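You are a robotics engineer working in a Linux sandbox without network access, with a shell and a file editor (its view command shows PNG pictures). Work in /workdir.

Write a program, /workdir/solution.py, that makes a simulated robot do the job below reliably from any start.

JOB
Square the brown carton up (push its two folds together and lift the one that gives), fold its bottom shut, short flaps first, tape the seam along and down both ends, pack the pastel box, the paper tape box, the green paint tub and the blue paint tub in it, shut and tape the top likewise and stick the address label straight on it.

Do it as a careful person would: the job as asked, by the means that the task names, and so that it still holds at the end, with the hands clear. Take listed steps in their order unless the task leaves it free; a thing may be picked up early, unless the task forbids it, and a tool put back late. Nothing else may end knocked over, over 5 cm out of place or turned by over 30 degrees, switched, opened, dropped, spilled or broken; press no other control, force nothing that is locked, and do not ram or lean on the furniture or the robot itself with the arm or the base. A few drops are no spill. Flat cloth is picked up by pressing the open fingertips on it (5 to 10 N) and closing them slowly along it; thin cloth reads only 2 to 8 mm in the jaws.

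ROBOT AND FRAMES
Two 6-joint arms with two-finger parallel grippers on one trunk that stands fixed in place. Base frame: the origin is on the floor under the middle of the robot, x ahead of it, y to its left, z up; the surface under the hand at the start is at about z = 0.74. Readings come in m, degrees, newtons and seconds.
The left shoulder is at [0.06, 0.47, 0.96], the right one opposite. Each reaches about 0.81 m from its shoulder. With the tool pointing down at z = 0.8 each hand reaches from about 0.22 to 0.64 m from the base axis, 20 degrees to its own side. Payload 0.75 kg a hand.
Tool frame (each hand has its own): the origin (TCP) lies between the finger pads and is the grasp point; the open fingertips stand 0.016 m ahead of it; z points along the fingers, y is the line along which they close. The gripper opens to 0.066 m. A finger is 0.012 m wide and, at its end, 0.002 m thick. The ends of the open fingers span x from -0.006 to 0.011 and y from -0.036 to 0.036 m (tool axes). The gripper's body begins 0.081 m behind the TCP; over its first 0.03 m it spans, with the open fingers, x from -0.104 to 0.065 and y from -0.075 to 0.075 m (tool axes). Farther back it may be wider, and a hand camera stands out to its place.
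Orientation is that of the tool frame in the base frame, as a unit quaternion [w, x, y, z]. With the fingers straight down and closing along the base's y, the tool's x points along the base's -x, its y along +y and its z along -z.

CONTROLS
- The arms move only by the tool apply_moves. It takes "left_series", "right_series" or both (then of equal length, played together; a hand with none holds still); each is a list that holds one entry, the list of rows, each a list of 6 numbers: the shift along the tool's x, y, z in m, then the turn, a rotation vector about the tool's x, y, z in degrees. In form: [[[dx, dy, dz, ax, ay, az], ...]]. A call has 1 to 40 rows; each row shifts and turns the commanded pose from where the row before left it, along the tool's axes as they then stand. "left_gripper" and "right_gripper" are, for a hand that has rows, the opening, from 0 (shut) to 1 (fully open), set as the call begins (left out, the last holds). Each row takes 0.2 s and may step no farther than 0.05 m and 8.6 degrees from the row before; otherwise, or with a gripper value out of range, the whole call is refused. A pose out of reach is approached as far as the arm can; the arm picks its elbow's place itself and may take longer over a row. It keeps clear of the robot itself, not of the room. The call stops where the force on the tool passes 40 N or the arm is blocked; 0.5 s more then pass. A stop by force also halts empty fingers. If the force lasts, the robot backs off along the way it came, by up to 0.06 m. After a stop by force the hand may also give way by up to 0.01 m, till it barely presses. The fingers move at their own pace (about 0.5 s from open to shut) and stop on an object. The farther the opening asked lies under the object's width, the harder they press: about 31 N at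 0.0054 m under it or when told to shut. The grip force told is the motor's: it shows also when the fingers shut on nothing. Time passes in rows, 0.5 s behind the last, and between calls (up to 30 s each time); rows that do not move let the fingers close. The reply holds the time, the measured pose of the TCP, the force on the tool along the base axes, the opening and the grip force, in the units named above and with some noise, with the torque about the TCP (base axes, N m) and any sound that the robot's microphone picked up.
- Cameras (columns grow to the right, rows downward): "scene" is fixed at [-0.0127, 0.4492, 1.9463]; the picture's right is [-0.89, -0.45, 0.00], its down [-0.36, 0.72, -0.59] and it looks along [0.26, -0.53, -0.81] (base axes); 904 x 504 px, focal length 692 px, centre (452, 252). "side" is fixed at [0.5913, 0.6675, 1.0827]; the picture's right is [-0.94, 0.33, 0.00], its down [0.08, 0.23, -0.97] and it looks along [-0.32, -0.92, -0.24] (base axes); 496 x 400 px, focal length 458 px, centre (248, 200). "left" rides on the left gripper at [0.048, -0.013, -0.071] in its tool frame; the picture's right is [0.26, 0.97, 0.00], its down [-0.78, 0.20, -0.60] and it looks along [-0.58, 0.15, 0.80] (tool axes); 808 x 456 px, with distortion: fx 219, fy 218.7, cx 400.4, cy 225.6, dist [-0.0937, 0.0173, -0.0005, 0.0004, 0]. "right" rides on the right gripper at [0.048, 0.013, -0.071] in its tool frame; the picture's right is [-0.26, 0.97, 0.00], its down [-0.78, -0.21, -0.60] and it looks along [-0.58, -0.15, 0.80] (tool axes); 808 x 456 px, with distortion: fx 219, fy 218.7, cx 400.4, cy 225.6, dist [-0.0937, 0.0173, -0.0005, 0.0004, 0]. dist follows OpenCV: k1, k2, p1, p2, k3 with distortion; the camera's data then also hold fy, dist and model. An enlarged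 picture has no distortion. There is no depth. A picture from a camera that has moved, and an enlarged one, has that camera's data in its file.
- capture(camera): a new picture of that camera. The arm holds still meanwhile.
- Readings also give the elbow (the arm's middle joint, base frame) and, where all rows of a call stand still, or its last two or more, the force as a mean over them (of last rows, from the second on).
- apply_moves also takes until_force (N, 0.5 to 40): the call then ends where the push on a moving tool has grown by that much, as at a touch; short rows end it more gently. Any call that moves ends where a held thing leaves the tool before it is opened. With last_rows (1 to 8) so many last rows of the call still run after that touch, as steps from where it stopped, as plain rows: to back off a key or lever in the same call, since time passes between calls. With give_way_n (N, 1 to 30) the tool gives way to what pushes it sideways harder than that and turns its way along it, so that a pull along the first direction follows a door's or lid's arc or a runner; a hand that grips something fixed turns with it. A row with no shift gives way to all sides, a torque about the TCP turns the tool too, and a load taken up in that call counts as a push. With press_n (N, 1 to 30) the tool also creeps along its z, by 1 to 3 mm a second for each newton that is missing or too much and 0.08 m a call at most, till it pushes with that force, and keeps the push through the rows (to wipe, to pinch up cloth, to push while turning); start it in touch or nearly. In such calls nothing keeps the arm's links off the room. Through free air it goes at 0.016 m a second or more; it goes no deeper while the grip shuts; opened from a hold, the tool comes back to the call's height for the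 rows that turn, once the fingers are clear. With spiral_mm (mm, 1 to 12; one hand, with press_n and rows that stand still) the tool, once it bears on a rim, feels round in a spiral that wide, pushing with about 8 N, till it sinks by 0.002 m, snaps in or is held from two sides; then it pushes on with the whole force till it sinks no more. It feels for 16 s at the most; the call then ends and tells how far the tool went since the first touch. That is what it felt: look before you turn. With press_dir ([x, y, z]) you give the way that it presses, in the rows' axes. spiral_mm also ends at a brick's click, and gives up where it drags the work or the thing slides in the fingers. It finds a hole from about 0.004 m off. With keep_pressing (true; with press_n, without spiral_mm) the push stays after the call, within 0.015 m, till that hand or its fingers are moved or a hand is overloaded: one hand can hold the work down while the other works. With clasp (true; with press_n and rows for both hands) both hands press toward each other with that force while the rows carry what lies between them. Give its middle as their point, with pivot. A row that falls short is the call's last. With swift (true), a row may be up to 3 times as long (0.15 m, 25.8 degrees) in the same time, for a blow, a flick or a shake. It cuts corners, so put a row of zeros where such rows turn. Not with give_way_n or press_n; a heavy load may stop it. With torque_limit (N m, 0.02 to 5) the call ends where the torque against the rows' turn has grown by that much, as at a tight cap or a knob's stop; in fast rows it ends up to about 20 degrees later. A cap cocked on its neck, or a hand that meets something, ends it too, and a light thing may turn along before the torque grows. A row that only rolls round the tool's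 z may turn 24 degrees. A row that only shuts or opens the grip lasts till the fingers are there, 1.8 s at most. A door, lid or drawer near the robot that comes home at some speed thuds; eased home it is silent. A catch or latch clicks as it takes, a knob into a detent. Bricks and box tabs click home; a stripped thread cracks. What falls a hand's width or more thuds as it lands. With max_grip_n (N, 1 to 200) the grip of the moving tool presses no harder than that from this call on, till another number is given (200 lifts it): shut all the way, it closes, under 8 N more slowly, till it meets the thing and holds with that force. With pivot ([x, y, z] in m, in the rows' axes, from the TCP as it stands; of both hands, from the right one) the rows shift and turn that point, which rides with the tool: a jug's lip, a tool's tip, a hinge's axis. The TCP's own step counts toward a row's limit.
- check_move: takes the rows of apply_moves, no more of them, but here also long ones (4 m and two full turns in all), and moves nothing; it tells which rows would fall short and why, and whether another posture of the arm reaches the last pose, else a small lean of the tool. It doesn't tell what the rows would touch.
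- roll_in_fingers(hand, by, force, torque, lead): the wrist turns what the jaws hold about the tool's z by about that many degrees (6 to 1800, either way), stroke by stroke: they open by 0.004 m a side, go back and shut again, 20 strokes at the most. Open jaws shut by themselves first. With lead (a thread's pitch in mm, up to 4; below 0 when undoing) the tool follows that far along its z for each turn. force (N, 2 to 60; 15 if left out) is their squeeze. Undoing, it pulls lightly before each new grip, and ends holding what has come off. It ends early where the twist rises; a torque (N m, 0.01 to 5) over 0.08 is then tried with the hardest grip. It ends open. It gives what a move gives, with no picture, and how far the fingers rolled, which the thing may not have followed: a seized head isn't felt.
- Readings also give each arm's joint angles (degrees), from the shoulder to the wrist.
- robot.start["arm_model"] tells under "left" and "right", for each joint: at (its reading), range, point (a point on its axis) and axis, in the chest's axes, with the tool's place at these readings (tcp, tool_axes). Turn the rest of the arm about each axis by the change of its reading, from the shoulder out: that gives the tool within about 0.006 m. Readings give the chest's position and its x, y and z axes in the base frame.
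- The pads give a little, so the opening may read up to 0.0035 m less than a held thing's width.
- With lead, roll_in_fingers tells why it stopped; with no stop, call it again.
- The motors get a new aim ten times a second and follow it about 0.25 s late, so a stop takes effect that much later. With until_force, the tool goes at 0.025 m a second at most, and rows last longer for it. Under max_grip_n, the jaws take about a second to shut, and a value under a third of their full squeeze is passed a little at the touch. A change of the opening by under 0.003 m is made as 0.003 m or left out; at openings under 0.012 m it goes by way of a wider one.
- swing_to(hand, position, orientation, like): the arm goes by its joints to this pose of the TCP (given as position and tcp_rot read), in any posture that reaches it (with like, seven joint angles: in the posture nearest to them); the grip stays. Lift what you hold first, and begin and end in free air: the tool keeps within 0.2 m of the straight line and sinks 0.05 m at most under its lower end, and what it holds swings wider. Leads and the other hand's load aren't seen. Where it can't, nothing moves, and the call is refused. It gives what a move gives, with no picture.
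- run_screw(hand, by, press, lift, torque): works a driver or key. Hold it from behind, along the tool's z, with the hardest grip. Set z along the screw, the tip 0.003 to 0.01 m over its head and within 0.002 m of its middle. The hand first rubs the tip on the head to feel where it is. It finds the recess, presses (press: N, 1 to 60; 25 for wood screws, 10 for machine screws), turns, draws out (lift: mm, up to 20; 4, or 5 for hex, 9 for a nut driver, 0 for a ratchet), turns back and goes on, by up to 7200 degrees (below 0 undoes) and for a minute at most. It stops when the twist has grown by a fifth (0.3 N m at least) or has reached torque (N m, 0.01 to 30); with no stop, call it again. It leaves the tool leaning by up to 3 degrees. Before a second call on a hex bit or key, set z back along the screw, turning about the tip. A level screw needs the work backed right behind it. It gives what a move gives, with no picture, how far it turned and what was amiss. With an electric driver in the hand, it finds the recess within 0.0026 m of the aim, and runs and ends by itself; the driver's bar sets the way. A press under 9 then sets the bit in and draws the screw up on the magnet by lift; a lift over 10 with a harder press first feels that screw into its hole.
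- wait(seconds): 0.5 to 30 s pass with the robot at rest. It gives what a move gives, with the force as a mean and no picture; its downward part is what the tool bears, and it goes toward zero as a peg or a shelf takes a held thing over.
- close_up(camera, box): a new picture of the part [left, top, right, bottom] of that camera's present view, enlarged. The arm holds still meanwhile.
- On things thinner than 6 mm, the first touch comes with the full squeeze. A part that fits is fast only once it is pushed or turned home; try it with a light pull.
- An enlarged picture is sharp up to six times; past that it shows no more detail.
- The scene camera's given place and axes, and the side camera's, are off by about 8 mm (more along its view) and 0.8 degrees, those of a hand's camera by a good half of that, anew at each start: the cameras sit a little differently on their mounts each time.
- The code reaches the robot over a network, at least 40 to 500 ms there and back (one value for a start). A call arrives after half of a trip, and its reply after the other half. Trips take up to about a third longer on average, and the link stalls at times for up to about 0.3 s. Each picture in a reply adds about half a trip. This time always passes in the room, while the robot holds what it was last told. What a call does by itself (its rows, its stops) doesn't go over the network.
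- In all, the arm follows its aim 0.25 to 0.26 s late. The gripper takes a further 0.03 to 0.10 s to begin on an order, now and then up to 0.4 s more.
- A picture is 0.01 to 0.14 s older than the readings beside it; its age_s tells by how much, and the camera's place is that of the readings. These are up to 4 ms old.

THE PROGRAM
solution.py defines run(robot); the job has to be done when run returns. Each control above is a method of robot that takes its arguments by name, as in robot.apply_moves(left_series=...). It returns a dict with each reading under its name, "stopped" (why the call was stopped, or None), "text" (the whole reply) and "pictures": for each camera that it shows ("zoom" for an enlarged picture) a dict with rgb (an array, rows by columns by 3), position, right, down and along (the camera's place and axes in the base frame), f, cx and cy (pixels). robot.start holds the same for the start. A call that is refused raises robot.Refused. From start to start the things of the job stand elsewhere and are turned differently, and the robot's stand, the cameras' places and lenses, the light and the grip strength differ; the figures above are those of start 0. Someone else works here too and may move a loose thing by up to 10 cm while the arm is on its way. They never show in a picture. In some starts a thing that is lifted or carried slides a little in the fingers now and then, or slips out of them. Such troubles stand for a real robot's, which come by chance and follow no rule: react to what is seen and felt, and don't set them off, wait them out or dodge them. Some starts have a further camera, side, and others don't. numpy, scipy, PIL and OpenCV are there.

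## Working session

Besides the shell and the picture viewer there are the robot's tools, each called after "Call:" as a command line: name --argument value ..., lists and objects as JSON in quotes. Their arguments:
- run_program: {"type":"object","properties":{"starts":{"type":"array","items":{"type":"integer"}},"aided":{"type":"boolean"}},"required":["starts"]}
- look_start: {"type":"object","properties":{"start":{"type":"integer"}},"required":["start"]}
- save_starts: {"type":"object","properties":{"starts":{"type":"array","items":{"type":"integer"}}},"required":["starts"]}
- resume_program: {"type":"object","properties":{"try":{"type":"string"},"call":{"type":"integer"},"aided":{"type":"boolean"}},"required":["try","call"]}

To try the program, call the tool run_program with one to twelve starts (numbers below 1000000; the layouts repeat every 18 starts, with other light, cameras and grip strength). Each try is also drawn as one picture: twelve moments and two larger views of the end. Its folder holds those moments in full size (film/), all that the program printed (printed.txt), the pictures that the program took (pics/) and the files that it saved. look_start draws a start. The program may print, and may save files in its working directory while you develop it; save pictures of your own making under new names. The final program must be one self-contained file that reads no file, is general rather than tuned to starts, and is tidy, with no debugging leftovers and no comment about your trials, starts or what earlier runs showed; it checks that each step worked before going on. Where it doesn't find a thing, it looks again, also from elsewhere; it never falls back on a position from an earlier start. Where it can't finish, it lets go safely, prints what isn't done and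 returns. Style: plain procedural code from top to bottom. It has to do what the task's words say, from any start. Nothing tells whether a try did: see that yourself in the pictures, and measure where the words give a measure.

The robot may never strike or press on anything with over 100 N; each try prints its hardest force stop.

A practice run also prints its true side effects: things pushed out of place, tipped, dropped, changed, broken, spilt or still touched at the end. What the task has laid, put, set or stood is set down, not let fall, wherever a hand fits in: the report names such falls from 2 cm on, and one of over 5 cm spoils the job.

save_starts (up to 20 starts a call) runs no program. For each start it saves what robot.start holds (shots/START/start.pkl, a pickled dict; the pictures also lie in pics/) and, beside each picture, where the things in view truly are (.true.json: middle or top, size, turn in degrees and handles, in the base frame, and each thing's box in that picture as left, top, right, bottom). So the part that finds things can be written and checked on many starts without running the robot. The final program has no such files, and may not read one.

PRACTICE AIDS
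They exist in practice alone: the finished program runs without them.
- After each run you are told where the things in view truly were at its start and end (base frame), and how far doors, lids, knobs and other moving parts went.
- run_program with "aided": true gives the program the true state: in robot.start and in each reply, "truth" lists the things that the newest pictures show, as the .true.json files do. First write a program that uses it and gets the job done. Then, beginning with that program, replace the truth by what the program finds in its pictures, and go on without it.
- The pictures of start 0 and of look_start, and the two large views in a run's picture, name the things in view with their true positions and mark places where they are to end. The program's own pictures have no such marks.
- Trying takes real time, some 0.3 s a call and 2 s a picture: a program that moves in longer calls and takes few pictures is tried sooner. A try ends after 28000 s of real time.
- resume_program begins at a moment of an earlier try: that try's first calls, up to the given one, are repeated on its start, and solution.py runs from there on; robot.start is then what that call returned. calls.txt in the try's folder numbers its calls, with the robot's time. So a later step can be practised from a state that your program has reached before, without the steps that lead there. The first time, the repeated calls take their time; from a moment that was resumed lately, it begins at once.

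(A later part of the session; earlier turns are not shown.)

View /workdir/pics/b.png

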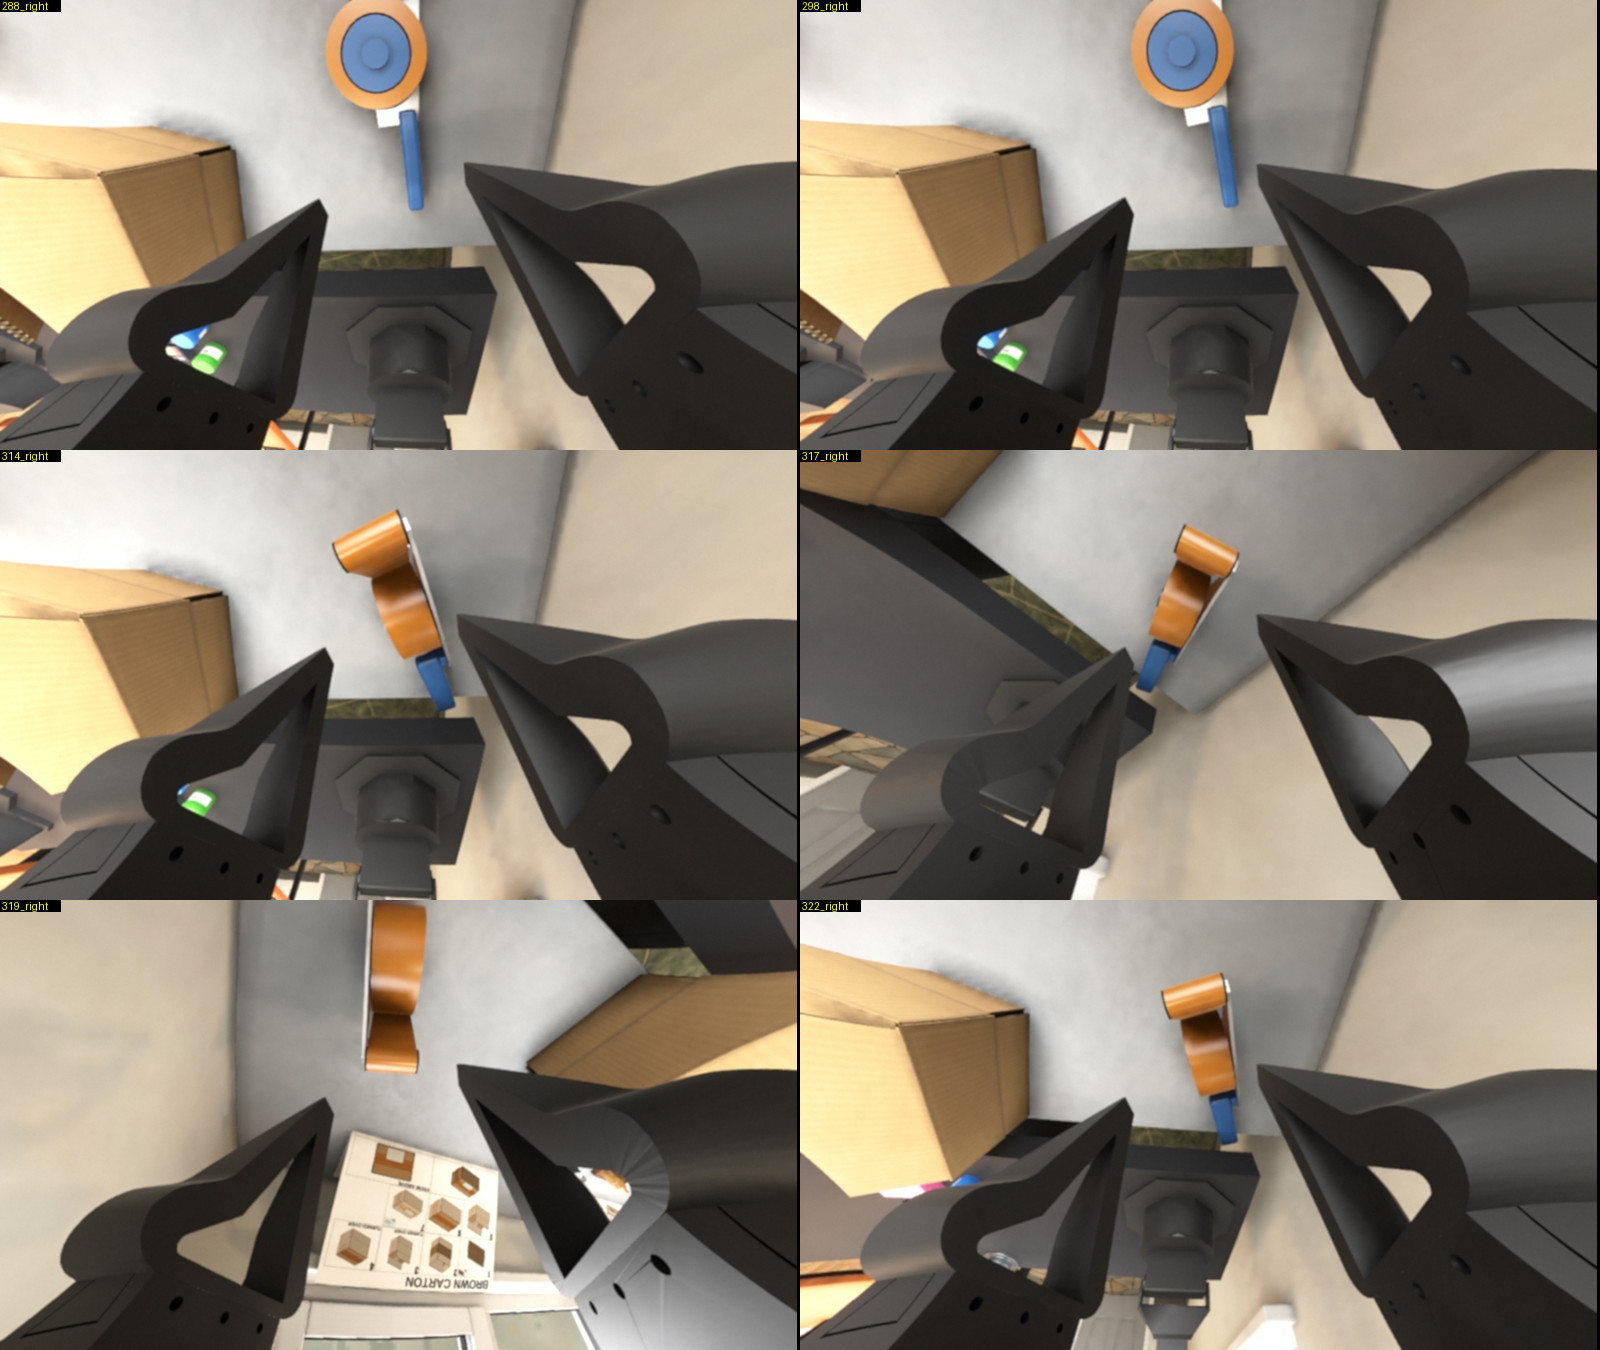

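View /workdir/pics/a.png

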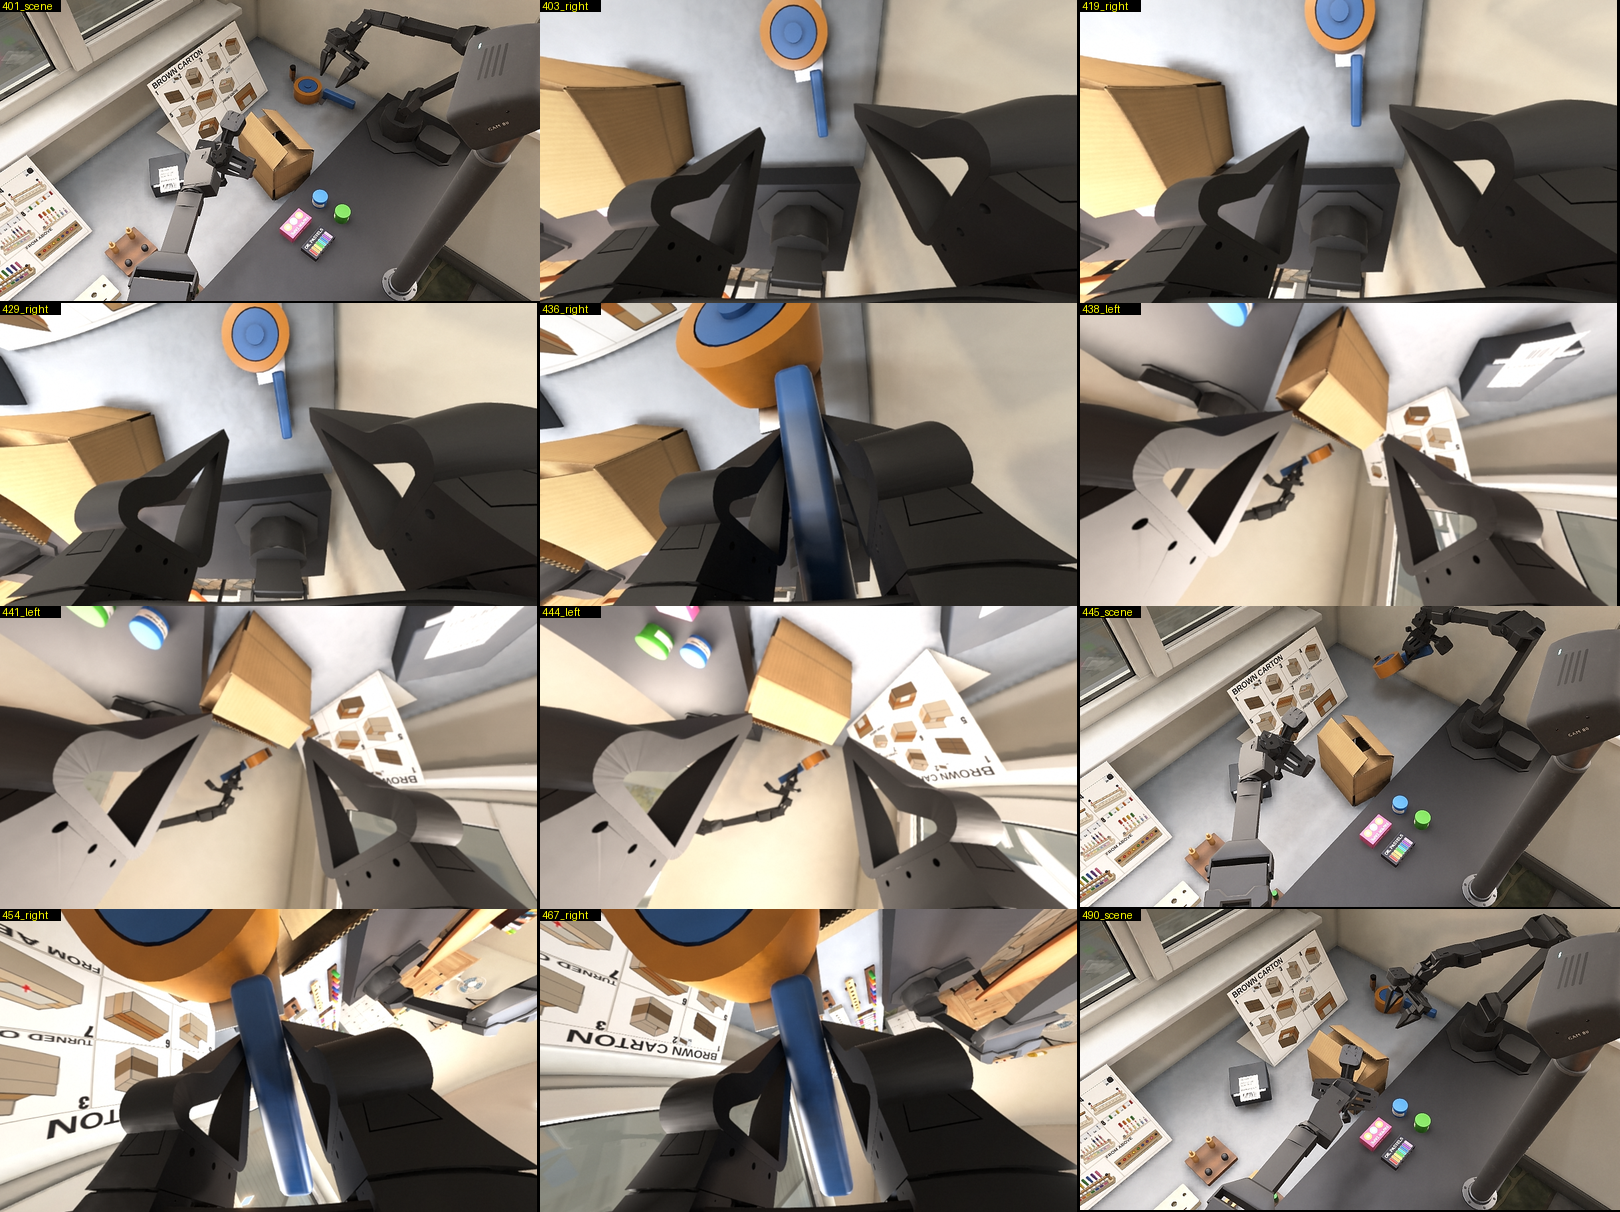

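```bash
cd /workdir && sed -n 60,520p src/a_motion.py
```

```text
def axes(yaw):
    c, s = cs(yaw)
    return V(c, s, 0), V(-s, c, 0)


def aim(yaw=0, pitch=0, roll=0):
    """Tool axes: the fingers rise by pitch from straight down toward yaw, then roll about themselves."""
    return rot(Z, yaw) @ rot(Y, -pitch) @ np.diag([-1.0, 1, -1]) @ rot(Z, roll)


def put(point, R, part=TIP):
    """The tool pose that brings a part of the hand (tool axes) to a point."""
    return point - R @ part, R


# -------------------------------------------------------------- kinematics

def shoulder(h):
    return V(0.06, 0.47 if h == 'left' else -0.47, 0.96)


def chain(h, q):
    """Elbow, wrist, TCP and tool axes at these joint angles."""
    s = -1 if h == 'left' else 1
    R = rot(Z, s * q[0]) @ rot(Y, q[1])
    elbow = shoulder(h) + R @ V(0.06, 0, 0.3)
    R = R @ rot(Y, q[2] - 90)
    wrist = elbow + 0.3 * R[:, 0]
    R = R @ rot(X, s * q[3]) @ rot(Y, q[4]) @ rot(X, s * q[5])
    return elbow, wrist, wrist + 0.2 * R[:, 0], R @ WRIST_TO_TOOL


def fk(h, q):
    return chain(h, q)[2:]


def ik(h, p, R):
    """Joint angles for a pose, with the elbow up and the wrist bent down; None where the arm can't take it."""
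    s = -1 if h == 'left' else 1
    w = p - 0.2 * R[:, 2] - shoulder(h)
    a, b, d = np.hypot(0.06, 0.3), 0.3, np.linalg.norm(w)
    if not 0.05 < d < a + b - 0.003:
        return None
    rise = np.degrees(np.arcsin(w[2] / d) + np.arccos((a * a + d * d - b * b) / (2 * a * d)))
    q2 = np.degrees(np.arctan2(0.3, 0.06)) - rise
    q3 = 270 - np.degrees(np.arccos((a * a + b * b - d * d) / (2 * a * b))) - rise - q2
    M = (rot(Z, heading(w)) @ rot(Y, q2 + q3 - 90)).T @ R @ WRIST_TO_TOOL.T
    q4 = np.degrees(np.arctan2(M[1, 0], -M[2, 0]))
    q6 = np.degrees(np.arctan2(M[0, 1], M[0, 2]))
    q = V(s * heading(w), q2, q3, s * q4, np.degrees(np.arccos(np.clip(M[0, 0], -1, 1))), s * q6)
    read = q - S['offset', h]
    return q if (read > LIMITS[:, 0] + 1).all() and (read < LIMITS[:, 1] - 1).all() else None


def play(h, q):
    """Middle and half width of the band in which sag and friction let each joint rest off its command."""
    elbow, wrist, tcp, R = chain(h, q)
    s = -1 if h == 'left' else 1
    out, side = axes(heading(wrist - shoulder(h)))
    parts = [(0.75, (elbow + wrist) / 2), (0.75, wrist + 0.085 * R[:, 2])]
    g3 = 9.81 * sum(m * (p - elbow) @ out for m, p in parts)
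    g2 = 9.81 * sum(m * (p - shoulder(h)) @ out for m, p in parts + [(0.4, elbow)])
    forearm = (wrist - elbow) / 0.3
    hinges = [(s * Z, shoulder(h)), (side, shoulder(h)), (side, elbow), (s * forearm, wrist),
              (rot(forearm, s * q[3]) @ side, wrist), (s * R[:, 2], wrist)]
    force = -S['push', h] - 9.81 * S['load', h] * Z
    torque = np.array([axis @ np.cross(tcp - p, force) for axis, p in hinges])
    middle = V(0, 0.13 + 0.19 * g2, 0.175 * g3 - 0.07, 0, 0, 0) + GIVE * torque
    half = V(0.18, 0.58 + 0.08 * abs(g2 + torque[1]), 0.23 + 0.075 * abs(g3 + torque[2]), 0.2, 0.25, 0.2)
    return middle + S['trim', h], half


# ------------------------------------------------------------------ motion

def take(reply):
    """Keep the readings of a reply, with the joints' offsets put right."""
    for h in HANDS:
        if h + '_position' in reply:
            q = np.delete(np.array(reply[h + '_joint angles'], float), 2)
            p, R = fk(h, q + S['offset', h])
            S['read', h] = q
            S['at', h] = p + reply[h + '_position'] - fk(h, q)[0], R
            S['gap', h] = reply[h + '_finger_gap']
            S['force', h] = np.array(reply.get(h + '_mean force', reply[h + '_wrist_force']))
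    for line in reply.get('text', '').split('\n'):
        if line.startswith('heard:'):
            S['heard'] += line[6:].replace(',', ' ').split()
    return reply


def call(name, **args):
    return take(getattr(S['robot'], name)(**args))


def wait(seconds):
    while seconds > 0:
        call('wait', seconds=float(np.clip(seconds, 0.5, 30)))
        seconds -= 30


def joints(h):
    return S['read', h] + S['offset', h]


def goal(h):
    return fk(h, S['goal', h])


def swing_joints(h, q):
    """An absolute move by the joints; it also makes the controller's command known again."""
    order = q - S['offset', h] - play(h, q)[0]
    p, R = fk(h, order)
    x, y, z, w = Rotation.from_matrix(R).as_quat()
    reply = call('swing_to', hand=h, position=p.tolist(), orientation=[w, x, y, z], like=np.insert(order, 2, 0).tolist())
    S['goal', h], S['order', h] = q, order
    if reply['stopped']:
        S['goal', h], S['order', h] = joints(h), S['read', h]
    return reply


def relax(*hands):
    """Command the hands to where they are."""
    for h in hands:
        swing_joints(h, joints(h))


def send(orders, grip={}, **options):
    """Play lists of commanded joint angles, equally long, for one hand or both."""
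    poses = {h: [fk(h, q) for q in [S['order', h]] + o] for h, o in orders.items()}
    rows = {h: [] for h in orders}
    for k in range(len(next(iter(orders.values())))):
        steps = {h: (p[k], p[k + 1][0] - p[k][0], turn_of(p[k][1].T @ p[k + 1][1])) for h, p in poses.items()}
        n = int(max(max(np.linalg.norm(d) / 0.049, np.linalg.norm(t) / 8.5) for _, d, t in steps.values())) + 1
        for h, ((_, R), d, t) in steps.items():
            rows[h] += [np.r_[(R @ turned(t * i / n)).T @ d / n, t / n].round(9).tolist() for i in range(n)]
    count = len(next(iter(rows.values())))
    size = -(-count // -(-count // 40))
    for first in range(0, count, size):
        args = {h + '_series': [r[first:first + size]] for h, r in rows.items()}
        args.update({h + '_gripper': float(np.clip(g / OPEN, 0, 1)) for h, g in grip.items()})
        reply = call('apply_moves', **args, **options)
        if not reply['stopped'] and 'out of reach' in reply['text']:
            reply['stopped'] = 'out of reach'
        if reply['stopped']:
            wait(0.5)
            relax(*(HANDS if 'now the measured one' in reply['text'] else orders))
            return reply['stopped']
    for h, o in orders.items():
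        S['order', h] = o[-1]
    return None


def drive(paths, grip={}, hold=0, **options):
    """Follow lists of true joint angles, taking up the friction on the way and letting go of it at the end."""
    orders = {}
    for h, path in paths.items():
        last, side, orders[h] = S['goal', h], np.zeros(6), []
        for q in path:
            middle, half = play(h, q)
            side = np.where(np.abs(q - last) > 0.01, np.sign(q - last), side)
            orders[h].append(q - S['offset', h] - middle + side * half)
            last = q
        orders[h] += [orders[h][-1]] * 2 + [last - S['offset', h] - middle] * (1 + hold)
        S['goal', h] = last
    return send(orders, grip, **options)


def move(ways, step=0.03, turn=6, **options):
    """Take one hand or both along straight lines through poses (point, axes); None keeps either."""
    ways = {h: w if isinstance(w, list) else [w] for h, w in ways.items()}
    paths = {h: [] for h in ways}
    now = {h: goal(h) for h in ways}
    for k in range(max(map(len, ways.values()))):
        legs = {}
        for h, way in ways.items():
            p, R = way[min(k, len(way) - 1)]
            p, R = now[h][0] if p is None else p, now[h][1] if R is None else R
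            legs[h] = now[h], p - now[h][0], turn_of(now[h][1].T @ R)
            now[h] = p, R
        n = int(max(max(np.linalg.norm(d) / step, np.linalg.norm(t) / turn) for _, d, t in legs.values()) - 1e-6) + 1
        for h, ((p, R), d, t) in legs.items():
            for i in range(1, n + 1):
                q = ik(h, p + d * i / n, R @ turned(t * i / n))
                if q is None or np.abs(q - (paths[h] or [S['goal', h]])[-1]).max() > 60:
                    raise Failed('the %s arm has no way to %s' % (h, np.round(p + d, 3)))
                paths[h].append(q)
    return drive(paths, **options)


def go(h, *way, grip=None, **options):
    return move({h: list(way) or [(None, None)]}, grip={} if grip is None else {h: grip}, **options)


def set_jaws(gap, hands=HANDS, **options):
    poses = {h: goal(h) for h in hands}
    for _ in range(4):
        if not move(poses, grip={h: gap for h in hands}, hold=2, **options):
            return


def shift(h, d, **options):
    return go(h, (goal(h)[0] + d, None), **options)


def lag(h):
    """How far the hand is from where it was sent."""
    return S['at', h][0] - goal(h)[0]


def settle(*hands, within=0.0015):
    """In free air, correct what the friction model has missed."""
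    for _ in range(4):
        off = [h for h in hands if np.linalg.norm(lag(h)) > within]
        if not off:
            return
        paths = {h: [S['goal', h]] for h in off}
        for h in off:
            S['trim', h] = np.clip(S['trim', h] + 0.5 * (joints(h) - S['goal', h]), -1.5, 1.5)
            S['goal', h] = joints(h)
        drive(paths)


def swing_path(h, q, over):
    """Joint angles that turn the hand as a move by the joints would, but keep it on a line, or a bow over it, if the arm can."""
    start, here, there = S['goal', h], goal(h)[0], fk(h, q)[0]
    n = int(max((np.linalg.norm(there - here) + 2 * over) / 0.035, np.abs(q - start).max() / 7)) + 1
    path = [start]
    for t in np.arange(1, n + 1) / n:
        plain = start + (q - start) * t
        p, R = fk(h, plain)
        for share in (1, 0.75, 0.5, 0.25, 0):
            step = ik(h, p + share * (here + (there - here) * t + over * np.sqrt(4 * t * (1 - t)) * Z - p), R)
            if step is not None and np.abs(step - path[-1]).max() < 25:
                break
        path.append(plain if step is None else step)
    return path[1:]


def swing(h, pose, grip=None):
    """Go to a pose through free air; if the hand is stopped on the way, try a higher one."""
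    q = ik(h, *pose)
    if q is None:
        raise Failed('the %s arm cannot reach %s' % (h, np.round(pose[0], 3)))
    for over in (0, 0.04, 0.08):
        if not drive({h: swing_path(h, q, over)}, {} if grip is None else {h: grip}):
            return
    raise Failed('the %s arm is held up on its way to %s' % (h, np.round(pose[0], 3)))


def begin(robot):
    S.clear()
    S.update(robot=robot, heard=[], taken={})
    for h in HANDS:
        S['offset', h], S['trim', h] = np.zeros((2, 6))
        S['load', h], S['push', h] = 0.0, np.zeros(3)
    take(robot.start)
    relax(*HANDS)
```

```bash
cd /workdir && cat src/e_carton.py src/h_run.py
```

```text
# ------------------------------------------------------ the standing carton

ON_FLAPS, ON_BOTTOM = 0.861, 0.7923
LID = 0.0523
LOW = V(0.010, 0, 0.016)
# Where the carton is worked on (x, y, yaw), bottom up and top up.
WORK = {ON_FLAPS: V(0.31, -0.12, -15), ON_BOTTOM: V(0.342, -0.13, -27)}


def frame():
    """The standing carton's middle, its yaw, and its axes along and across the seam."""
    x, y, yaw = S['seen', 'carton']
    return (V(x, y, S['level']), yaw) + axes(yaw)


def standing(short, x, y, yaw, shear, right, left):
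    low = (0 if S['level'] == ON_FLAPS else 90,) * 4
    return posed(carton(shear, low, (right, short, left, short)), V(x, y, S['level']), rot(Z, yaw))


def see_carton(short, long, hands=HANDS):
    """Look at the standing carton, whose upper flaps should be at these angles. Gives the long flaps' true angles."""
    for attempt in range(4):
        pics = look_round(frame()[0], attempt, hands)
        at, guesses = S['seen', 'carton'], [(short, long)]
        if attempt:
            at = match(pics, 'carton', S['level'], at[:2] - 0.13, at[:2] + 0.13, at[2] + np.arange(-30, 31, 10), 0.006)[1]
            guesses += [(0, min(long, 0)), (95, min(long, 0)), (95, 52)]
        fits = [fit(pics, lambda x: standing(a, *x), [*at, 90, b, b], [0.02, 0.02, 10, 5, 12, 12], 'tan', (30, 18, 10, 5, 3))
                for a, b in guesses]
        x, share = max(fits, key=lambda found: found[1])
        if share > 0.52 - 0.04 * attempt:
            S['seen', 'carton'] = x[:3]
            return x[4:]
    return None


def find_carton(short, long, hands=HANDS):
    found = see_carton(short, long, hands)
    if found is None:
        raise Failed('the carton was not made out')
    return found


def clasp(pose, start, end, lift):
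    """Squeeze the carton between the open hands, lift it, turn it and set it down: pose(hand, point, share done, gap)."""
    inward = lambda h, done: pose(h, start, done, 0)[0] - pose(h, start, done, 1)[0]
    for h in HANDS:
        swing(h, pose(h, start + 0.13 * Z, 0, 0.04), grip=OPEN)
    move({h: [pose(h, start, 0, gap) for gap in (0.035, 0.022)] for h in HANDS})
    settle(*HANDS)
    gap = 0.003
    move(both(pose, start, 0, gap), step=0.004)
    for force in (4, 6, 8):
        for h in HANDS:
            S['push', h] = force * inward(h, 0.5)
        move(both(pose, start, 0, gap), hold=1)
        gap -= np.mean([lag(h) @ inward(h, 0) for h in HANDS])
    first, last = V(*start[:2], lift), V(*end[:2], lift)
    S['taken'] = both(goal)
    move(both(pose, first, 0, gap), step=0.006)
    move({h: [pose(h, first + (last - first) * t, t, gap) for t in np.linspace(0, 1, 19)] for h in HANDS}, turn=5.1)
    move(both(pose, end + 0.025 * Z, 1, gap), step=0.012)
    move(both(pose, end - 0.001 * Z, 1, gap), step=0.004)
    S['push', 'left'], S['push', 'right'], S['taken'] = 0 * Z, 0 * Z, {}
    move({h: [pose(h, end + up * Z, 1, gap) for up, gap in ((0, 0.02), (0.04, 0.045), (0.17, 0.045))] for h in HANDS}, step=0.015)


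def stand_up():
    """Turn the lying carton onto its top flaps, by its short walls."""
    def pose(h, point, done, gap):
        R = rot(u, -90 * done) @ aim(yaw + 90 - 90 * SIDE[h], 90, -90 * SIDE[h])
        return put(point - SIDE[h] * (0.1036 + gap) * u, R)

    for attempt in range(3):
        c, yaw, shear = S['tube']
        u, v = axes(yaw)
        last = V(0.315, -0.14, ON_FLAPS + 0.012)
        clasp(pose, c + 0.09 * Z + 0.09 / np.tan(np.radians(shear)) * u - 0.012 * v, last, 0.92)
        S['level'], S['seen', 'carton'], S['long'] = ON_FLAPS, V(*(last - 0.0164 * v)[:2], yaw), 0
        if see_carton(0, 0) is not None:
            return
        S['tube'] = find_lying([80, 50])
    raise Failed('the carton did not stand')


def fold_short():
    """Push the short flaps in, and pinch each to its wall for a while, so that it springs back no farther than level."""
    c, yaw, u, v = frame()

    def pose(h, inside, up):
        R = aim(yaw + 90 - 90 * SIDE[h], 17, -90 * SIDE[h])
        inner = TIP + OPEN / 2 * Y * np.sign(R[2, 1])
        return put(c - SIDE[h] * (0.1018 - inside) * u + (0.047 + up) * Z, R, inner)

    spiral = (-15, 0.055), (0, 0.055), (25, 0.052), (50, 0.046), (75, 0.041)
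    arc = [(r * cs(angle)[1] - 0.002 * cs(angle)[0], r * cs(angle)[0]) for angle, r in spiral]
    for h in HANDS:
        swing(h, pose(h, -0.03, 0.1), grip=OPEN)
    move(both(pose, *arc[0]))
    settle(*HANDS)
    move({h: [pose(h, *at) for at in arc + [(0.04, 0), (0.0375, -0.021)]] for h in HANDS}, step=0.007)
    S['push', 'left'] = S['push', 'right'] = -4 * Z
    for gap in (0.04, 0.026, 0.018, 0.0125):
        set_jaws(gap, max_grip_n=200)
    wait(20)
    S['push', 'left'] = S['push', 'right'] = 0 * Z
    set_jaws(OPEN)
    move({h: [pose(h, 0.04, 0.03), pose(h, 0.02, 0.11)] for h in HANDS}, step=0.012)


def bring_carton(short, long):
    """Draw the carton by a long flap to where both arms can work on it."""
    target = WORK[S['level']]
    for attempt in range(3):
        if np.linalg.norm((S['seen', 'carton'] - target) / V(0.012, 0.015, 5)) < 1:
            return
        pinch = lambda x, y, yaw: (V(x, y, S['level'] + 0.09) - 0.072 * axes(yaw)[1], aim(yaw, 0, 180))
        here = S['seen', 'carton']
        p, R = pinch(*here)
        swing('right', (p + 0.07 * Z, R), grip=0.045)
        settle('right')
        go('right', (p, R), step=0.015)
        go('right', grip=0, hold=2)
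        go('right', *[pinch(*(here + (target - here) * t)) for t in np.linspace(0, 1, 9)], step=0.01, turn=3)
        go('right', grip=0.04, hold=1)
        shift('right', 0.08 * Z)
        S['seen', 'carton'] = target
        find_carton(short, long)


def fold_long(start):
    """Push both long flaps shut at once and let the creases set. False if they met the short flaps."""
    c, yaw, u, v = frame()

    def pose(h, angle, out=0.0, up=0.0):
        (co, si), r = cs(angle), 0.055 - 0.012 * np.clip(angle / 90, 0, 1)
        point = c + SIDE[h] * (0.0718 - r * si + 0.002 * co + out) * v + (0.0505 + r * co + 0.002 * si + up) * Z
        return put(point, aim(yaw - 90 * SIDE[h], 56), LOW)

    start = 1.25 * start - 18
    for h in HANDS:
        swing(h, pose(h, start, 0.025, 0.1), grip=OPEN)
    move(both(pose, start, 0.025))
    settle(*HANDS)
    move({h: [pose(h, angle) for angle in np.linspace(start, 30, 8)] for h in HANDS}, step=0.008)
    free = (lag('left') - lag('right')) @ v < 0.015
    if free:
        move({h: [pose(h, angle) for angle in (45, 60, 75, 90)] for h in HANDS}, step=0.008)
        S['push', 'left'] = S['push', 'right'] = -8 * Z
        move(both(pose, 90))
        wait(20)
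        S['push', 'left'] = S['push', 'right'] = 0 * Z
    away = [(90, 0.01, 0.05), (90, 0.06, 0.12)] if free else [(start, 0.025), (start, 0.025, 0.1)]
    move({h: [pose(h, *at) for at in away] for h in HANDS}, step=0.012)
    return free


def fold_shut():
    """Fold the upper flaps, the short ones first. The long ones spring half open again."""
    long = S['long']
    for attempt in range(3):
        fold_short()
        find_carton(95, long)
        if S['level'] == ON_FLAPS:
            bring_carton(95, long)
        free = fold_long(long)
        long = find_carton(95, 52 if free else long)
        if long.min() > 35:
            return
        long = long.min()
    raise Failed('the flaps did not fold')


def flip():
    """Turn the carton end over end, by its long walls. The hands are staggered, to clear the stand and the label."""
    def pose(h, point, done, gap):
        way = yaw * (1 - done)
        u, v = axes(way)
        R = rot(v, 25 - 180 * done) @ aim(way - 90 * SIDE[h], 82 + 20 * done, 180)
        return put(point + SIDE[h] * ((0.0736 + gap) * v - 0.012 * rot(v, -180 * done) @ u), R)

    end = V(0.312, -0.125, ON_BOTTOM)
    for attempt in range(3):
        S['level'] = ON_FLAPS
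        find_carton(95, 90)
        c, yaw, _, _ = frame()
        clasp(pose, c - 0.017 * Z, end + 0.017 * Z, 0.945)
        S['level'], S['seen', 'carton'] = ON_BOTTOM, V(*end[:2], 0)
        if see_carton(0, 0) is not None:
            return
    raise Failed('the carton did not turn over')


def splay():
    """Bend the long top flaps outward, to make room for the hand, and draw the carton to its place by them."""
    def pose(h, at, angle, r=0.058, up=0.0):
        co, si = cs(angle)
        point = V(*at[:2], ON_BOTTOM + 0.0505 + r * co + up) + SIDE[h] * (0.0718 + r * si) * axes(at[2])[1]
        return point, aim(at[2] - 90 * SIDE[h], max(angle, 15), -90 * SIDE[h])

    here, target = S['seen', 'carton'], WORK[ON_BOTTOM]
    for h in HANDS:
        swing(h, pose(h, here, 8, 0.058, 0.07), grip=0.05)
    settle(*HANDS)
    move(both(pose, here, 8), step=0.01)
    set_jaws(0, max_grip_n=200)
    move({h: [pose(h, here, angle) for angle in np.linspace(15, 82, 8)] for h in HANDS}, step=0.008)
    wait(20)
    move({h: [pose(h, here, angle) for angle in (70, 60, 48)] for h in HANDS}, step=0.01)
    move({h: [pose(h, here + (target - here) * t, 48) for t in np.linspace(0, 1, 7)] for h in HANDS}, step=0.01)
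    set_jaws(0.03)
    move({h: [pose(h, target, 48, 0.1), pose(h, target, 48, 0.1, 0.07)] for h in HANDS}, step=0.015)
    S['seen', 'carton'] = target
    S['long'] = find_carton(0, -47).min()
# ------------------------------------------------------------------ the job

STEPS = [
    ('look the table over', get_ready),
    ('set the goods aside', clear_table),
    ('square the carton up', square_up),
    ('stand it bottom up', stand_up),
    ('fold the bottom shut', fold_shut),
    ('tape the bottom', tape_seam),
    ('put the tape gun back', put_gun_back),
    ('turn the carton over', flip),
    ('open its top wide', splay),
    ('pack the goods', pack_all),
    ('fold the top shut', fold_shut),
    ('tape the top', tape_seam),
    ('stick the label on', stick_label),
    ('put the tape gun back', put_gun_back),
]


def let_go():
    """Put back whatever is held and take the hands away."""
    S['push', 'left'] = S['push', 'right'] = 0 * Z
    if S['load', 'right']:
        rise('right', 1.2)
        lay_gun(S['gun home'])
    if S['taken']:
        move({h: [drawn_in(h, V(*p[:2], goal(h)[0][2]), R), (p, R)] for h, (p, R) in S['taken'].items()}, step=0.01)
    set_jaws(OPEN)
    rest('right', 'left')


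def run(robot):
    begin(robot)
    for k, (_, step) in enumerate(STEPS):
        try:
            step()
        except (Failed, robot.Refused) as reason:
            print('Stopped, as %s. Not done: %s.' % (reason, '; '.join(name for name, _ in STEPS[k:])))
            break
    try:
        let_go()
    except (Failed, robot.Refused) as reason:
        print('The hands are not clear, as %s.' % reason)
```

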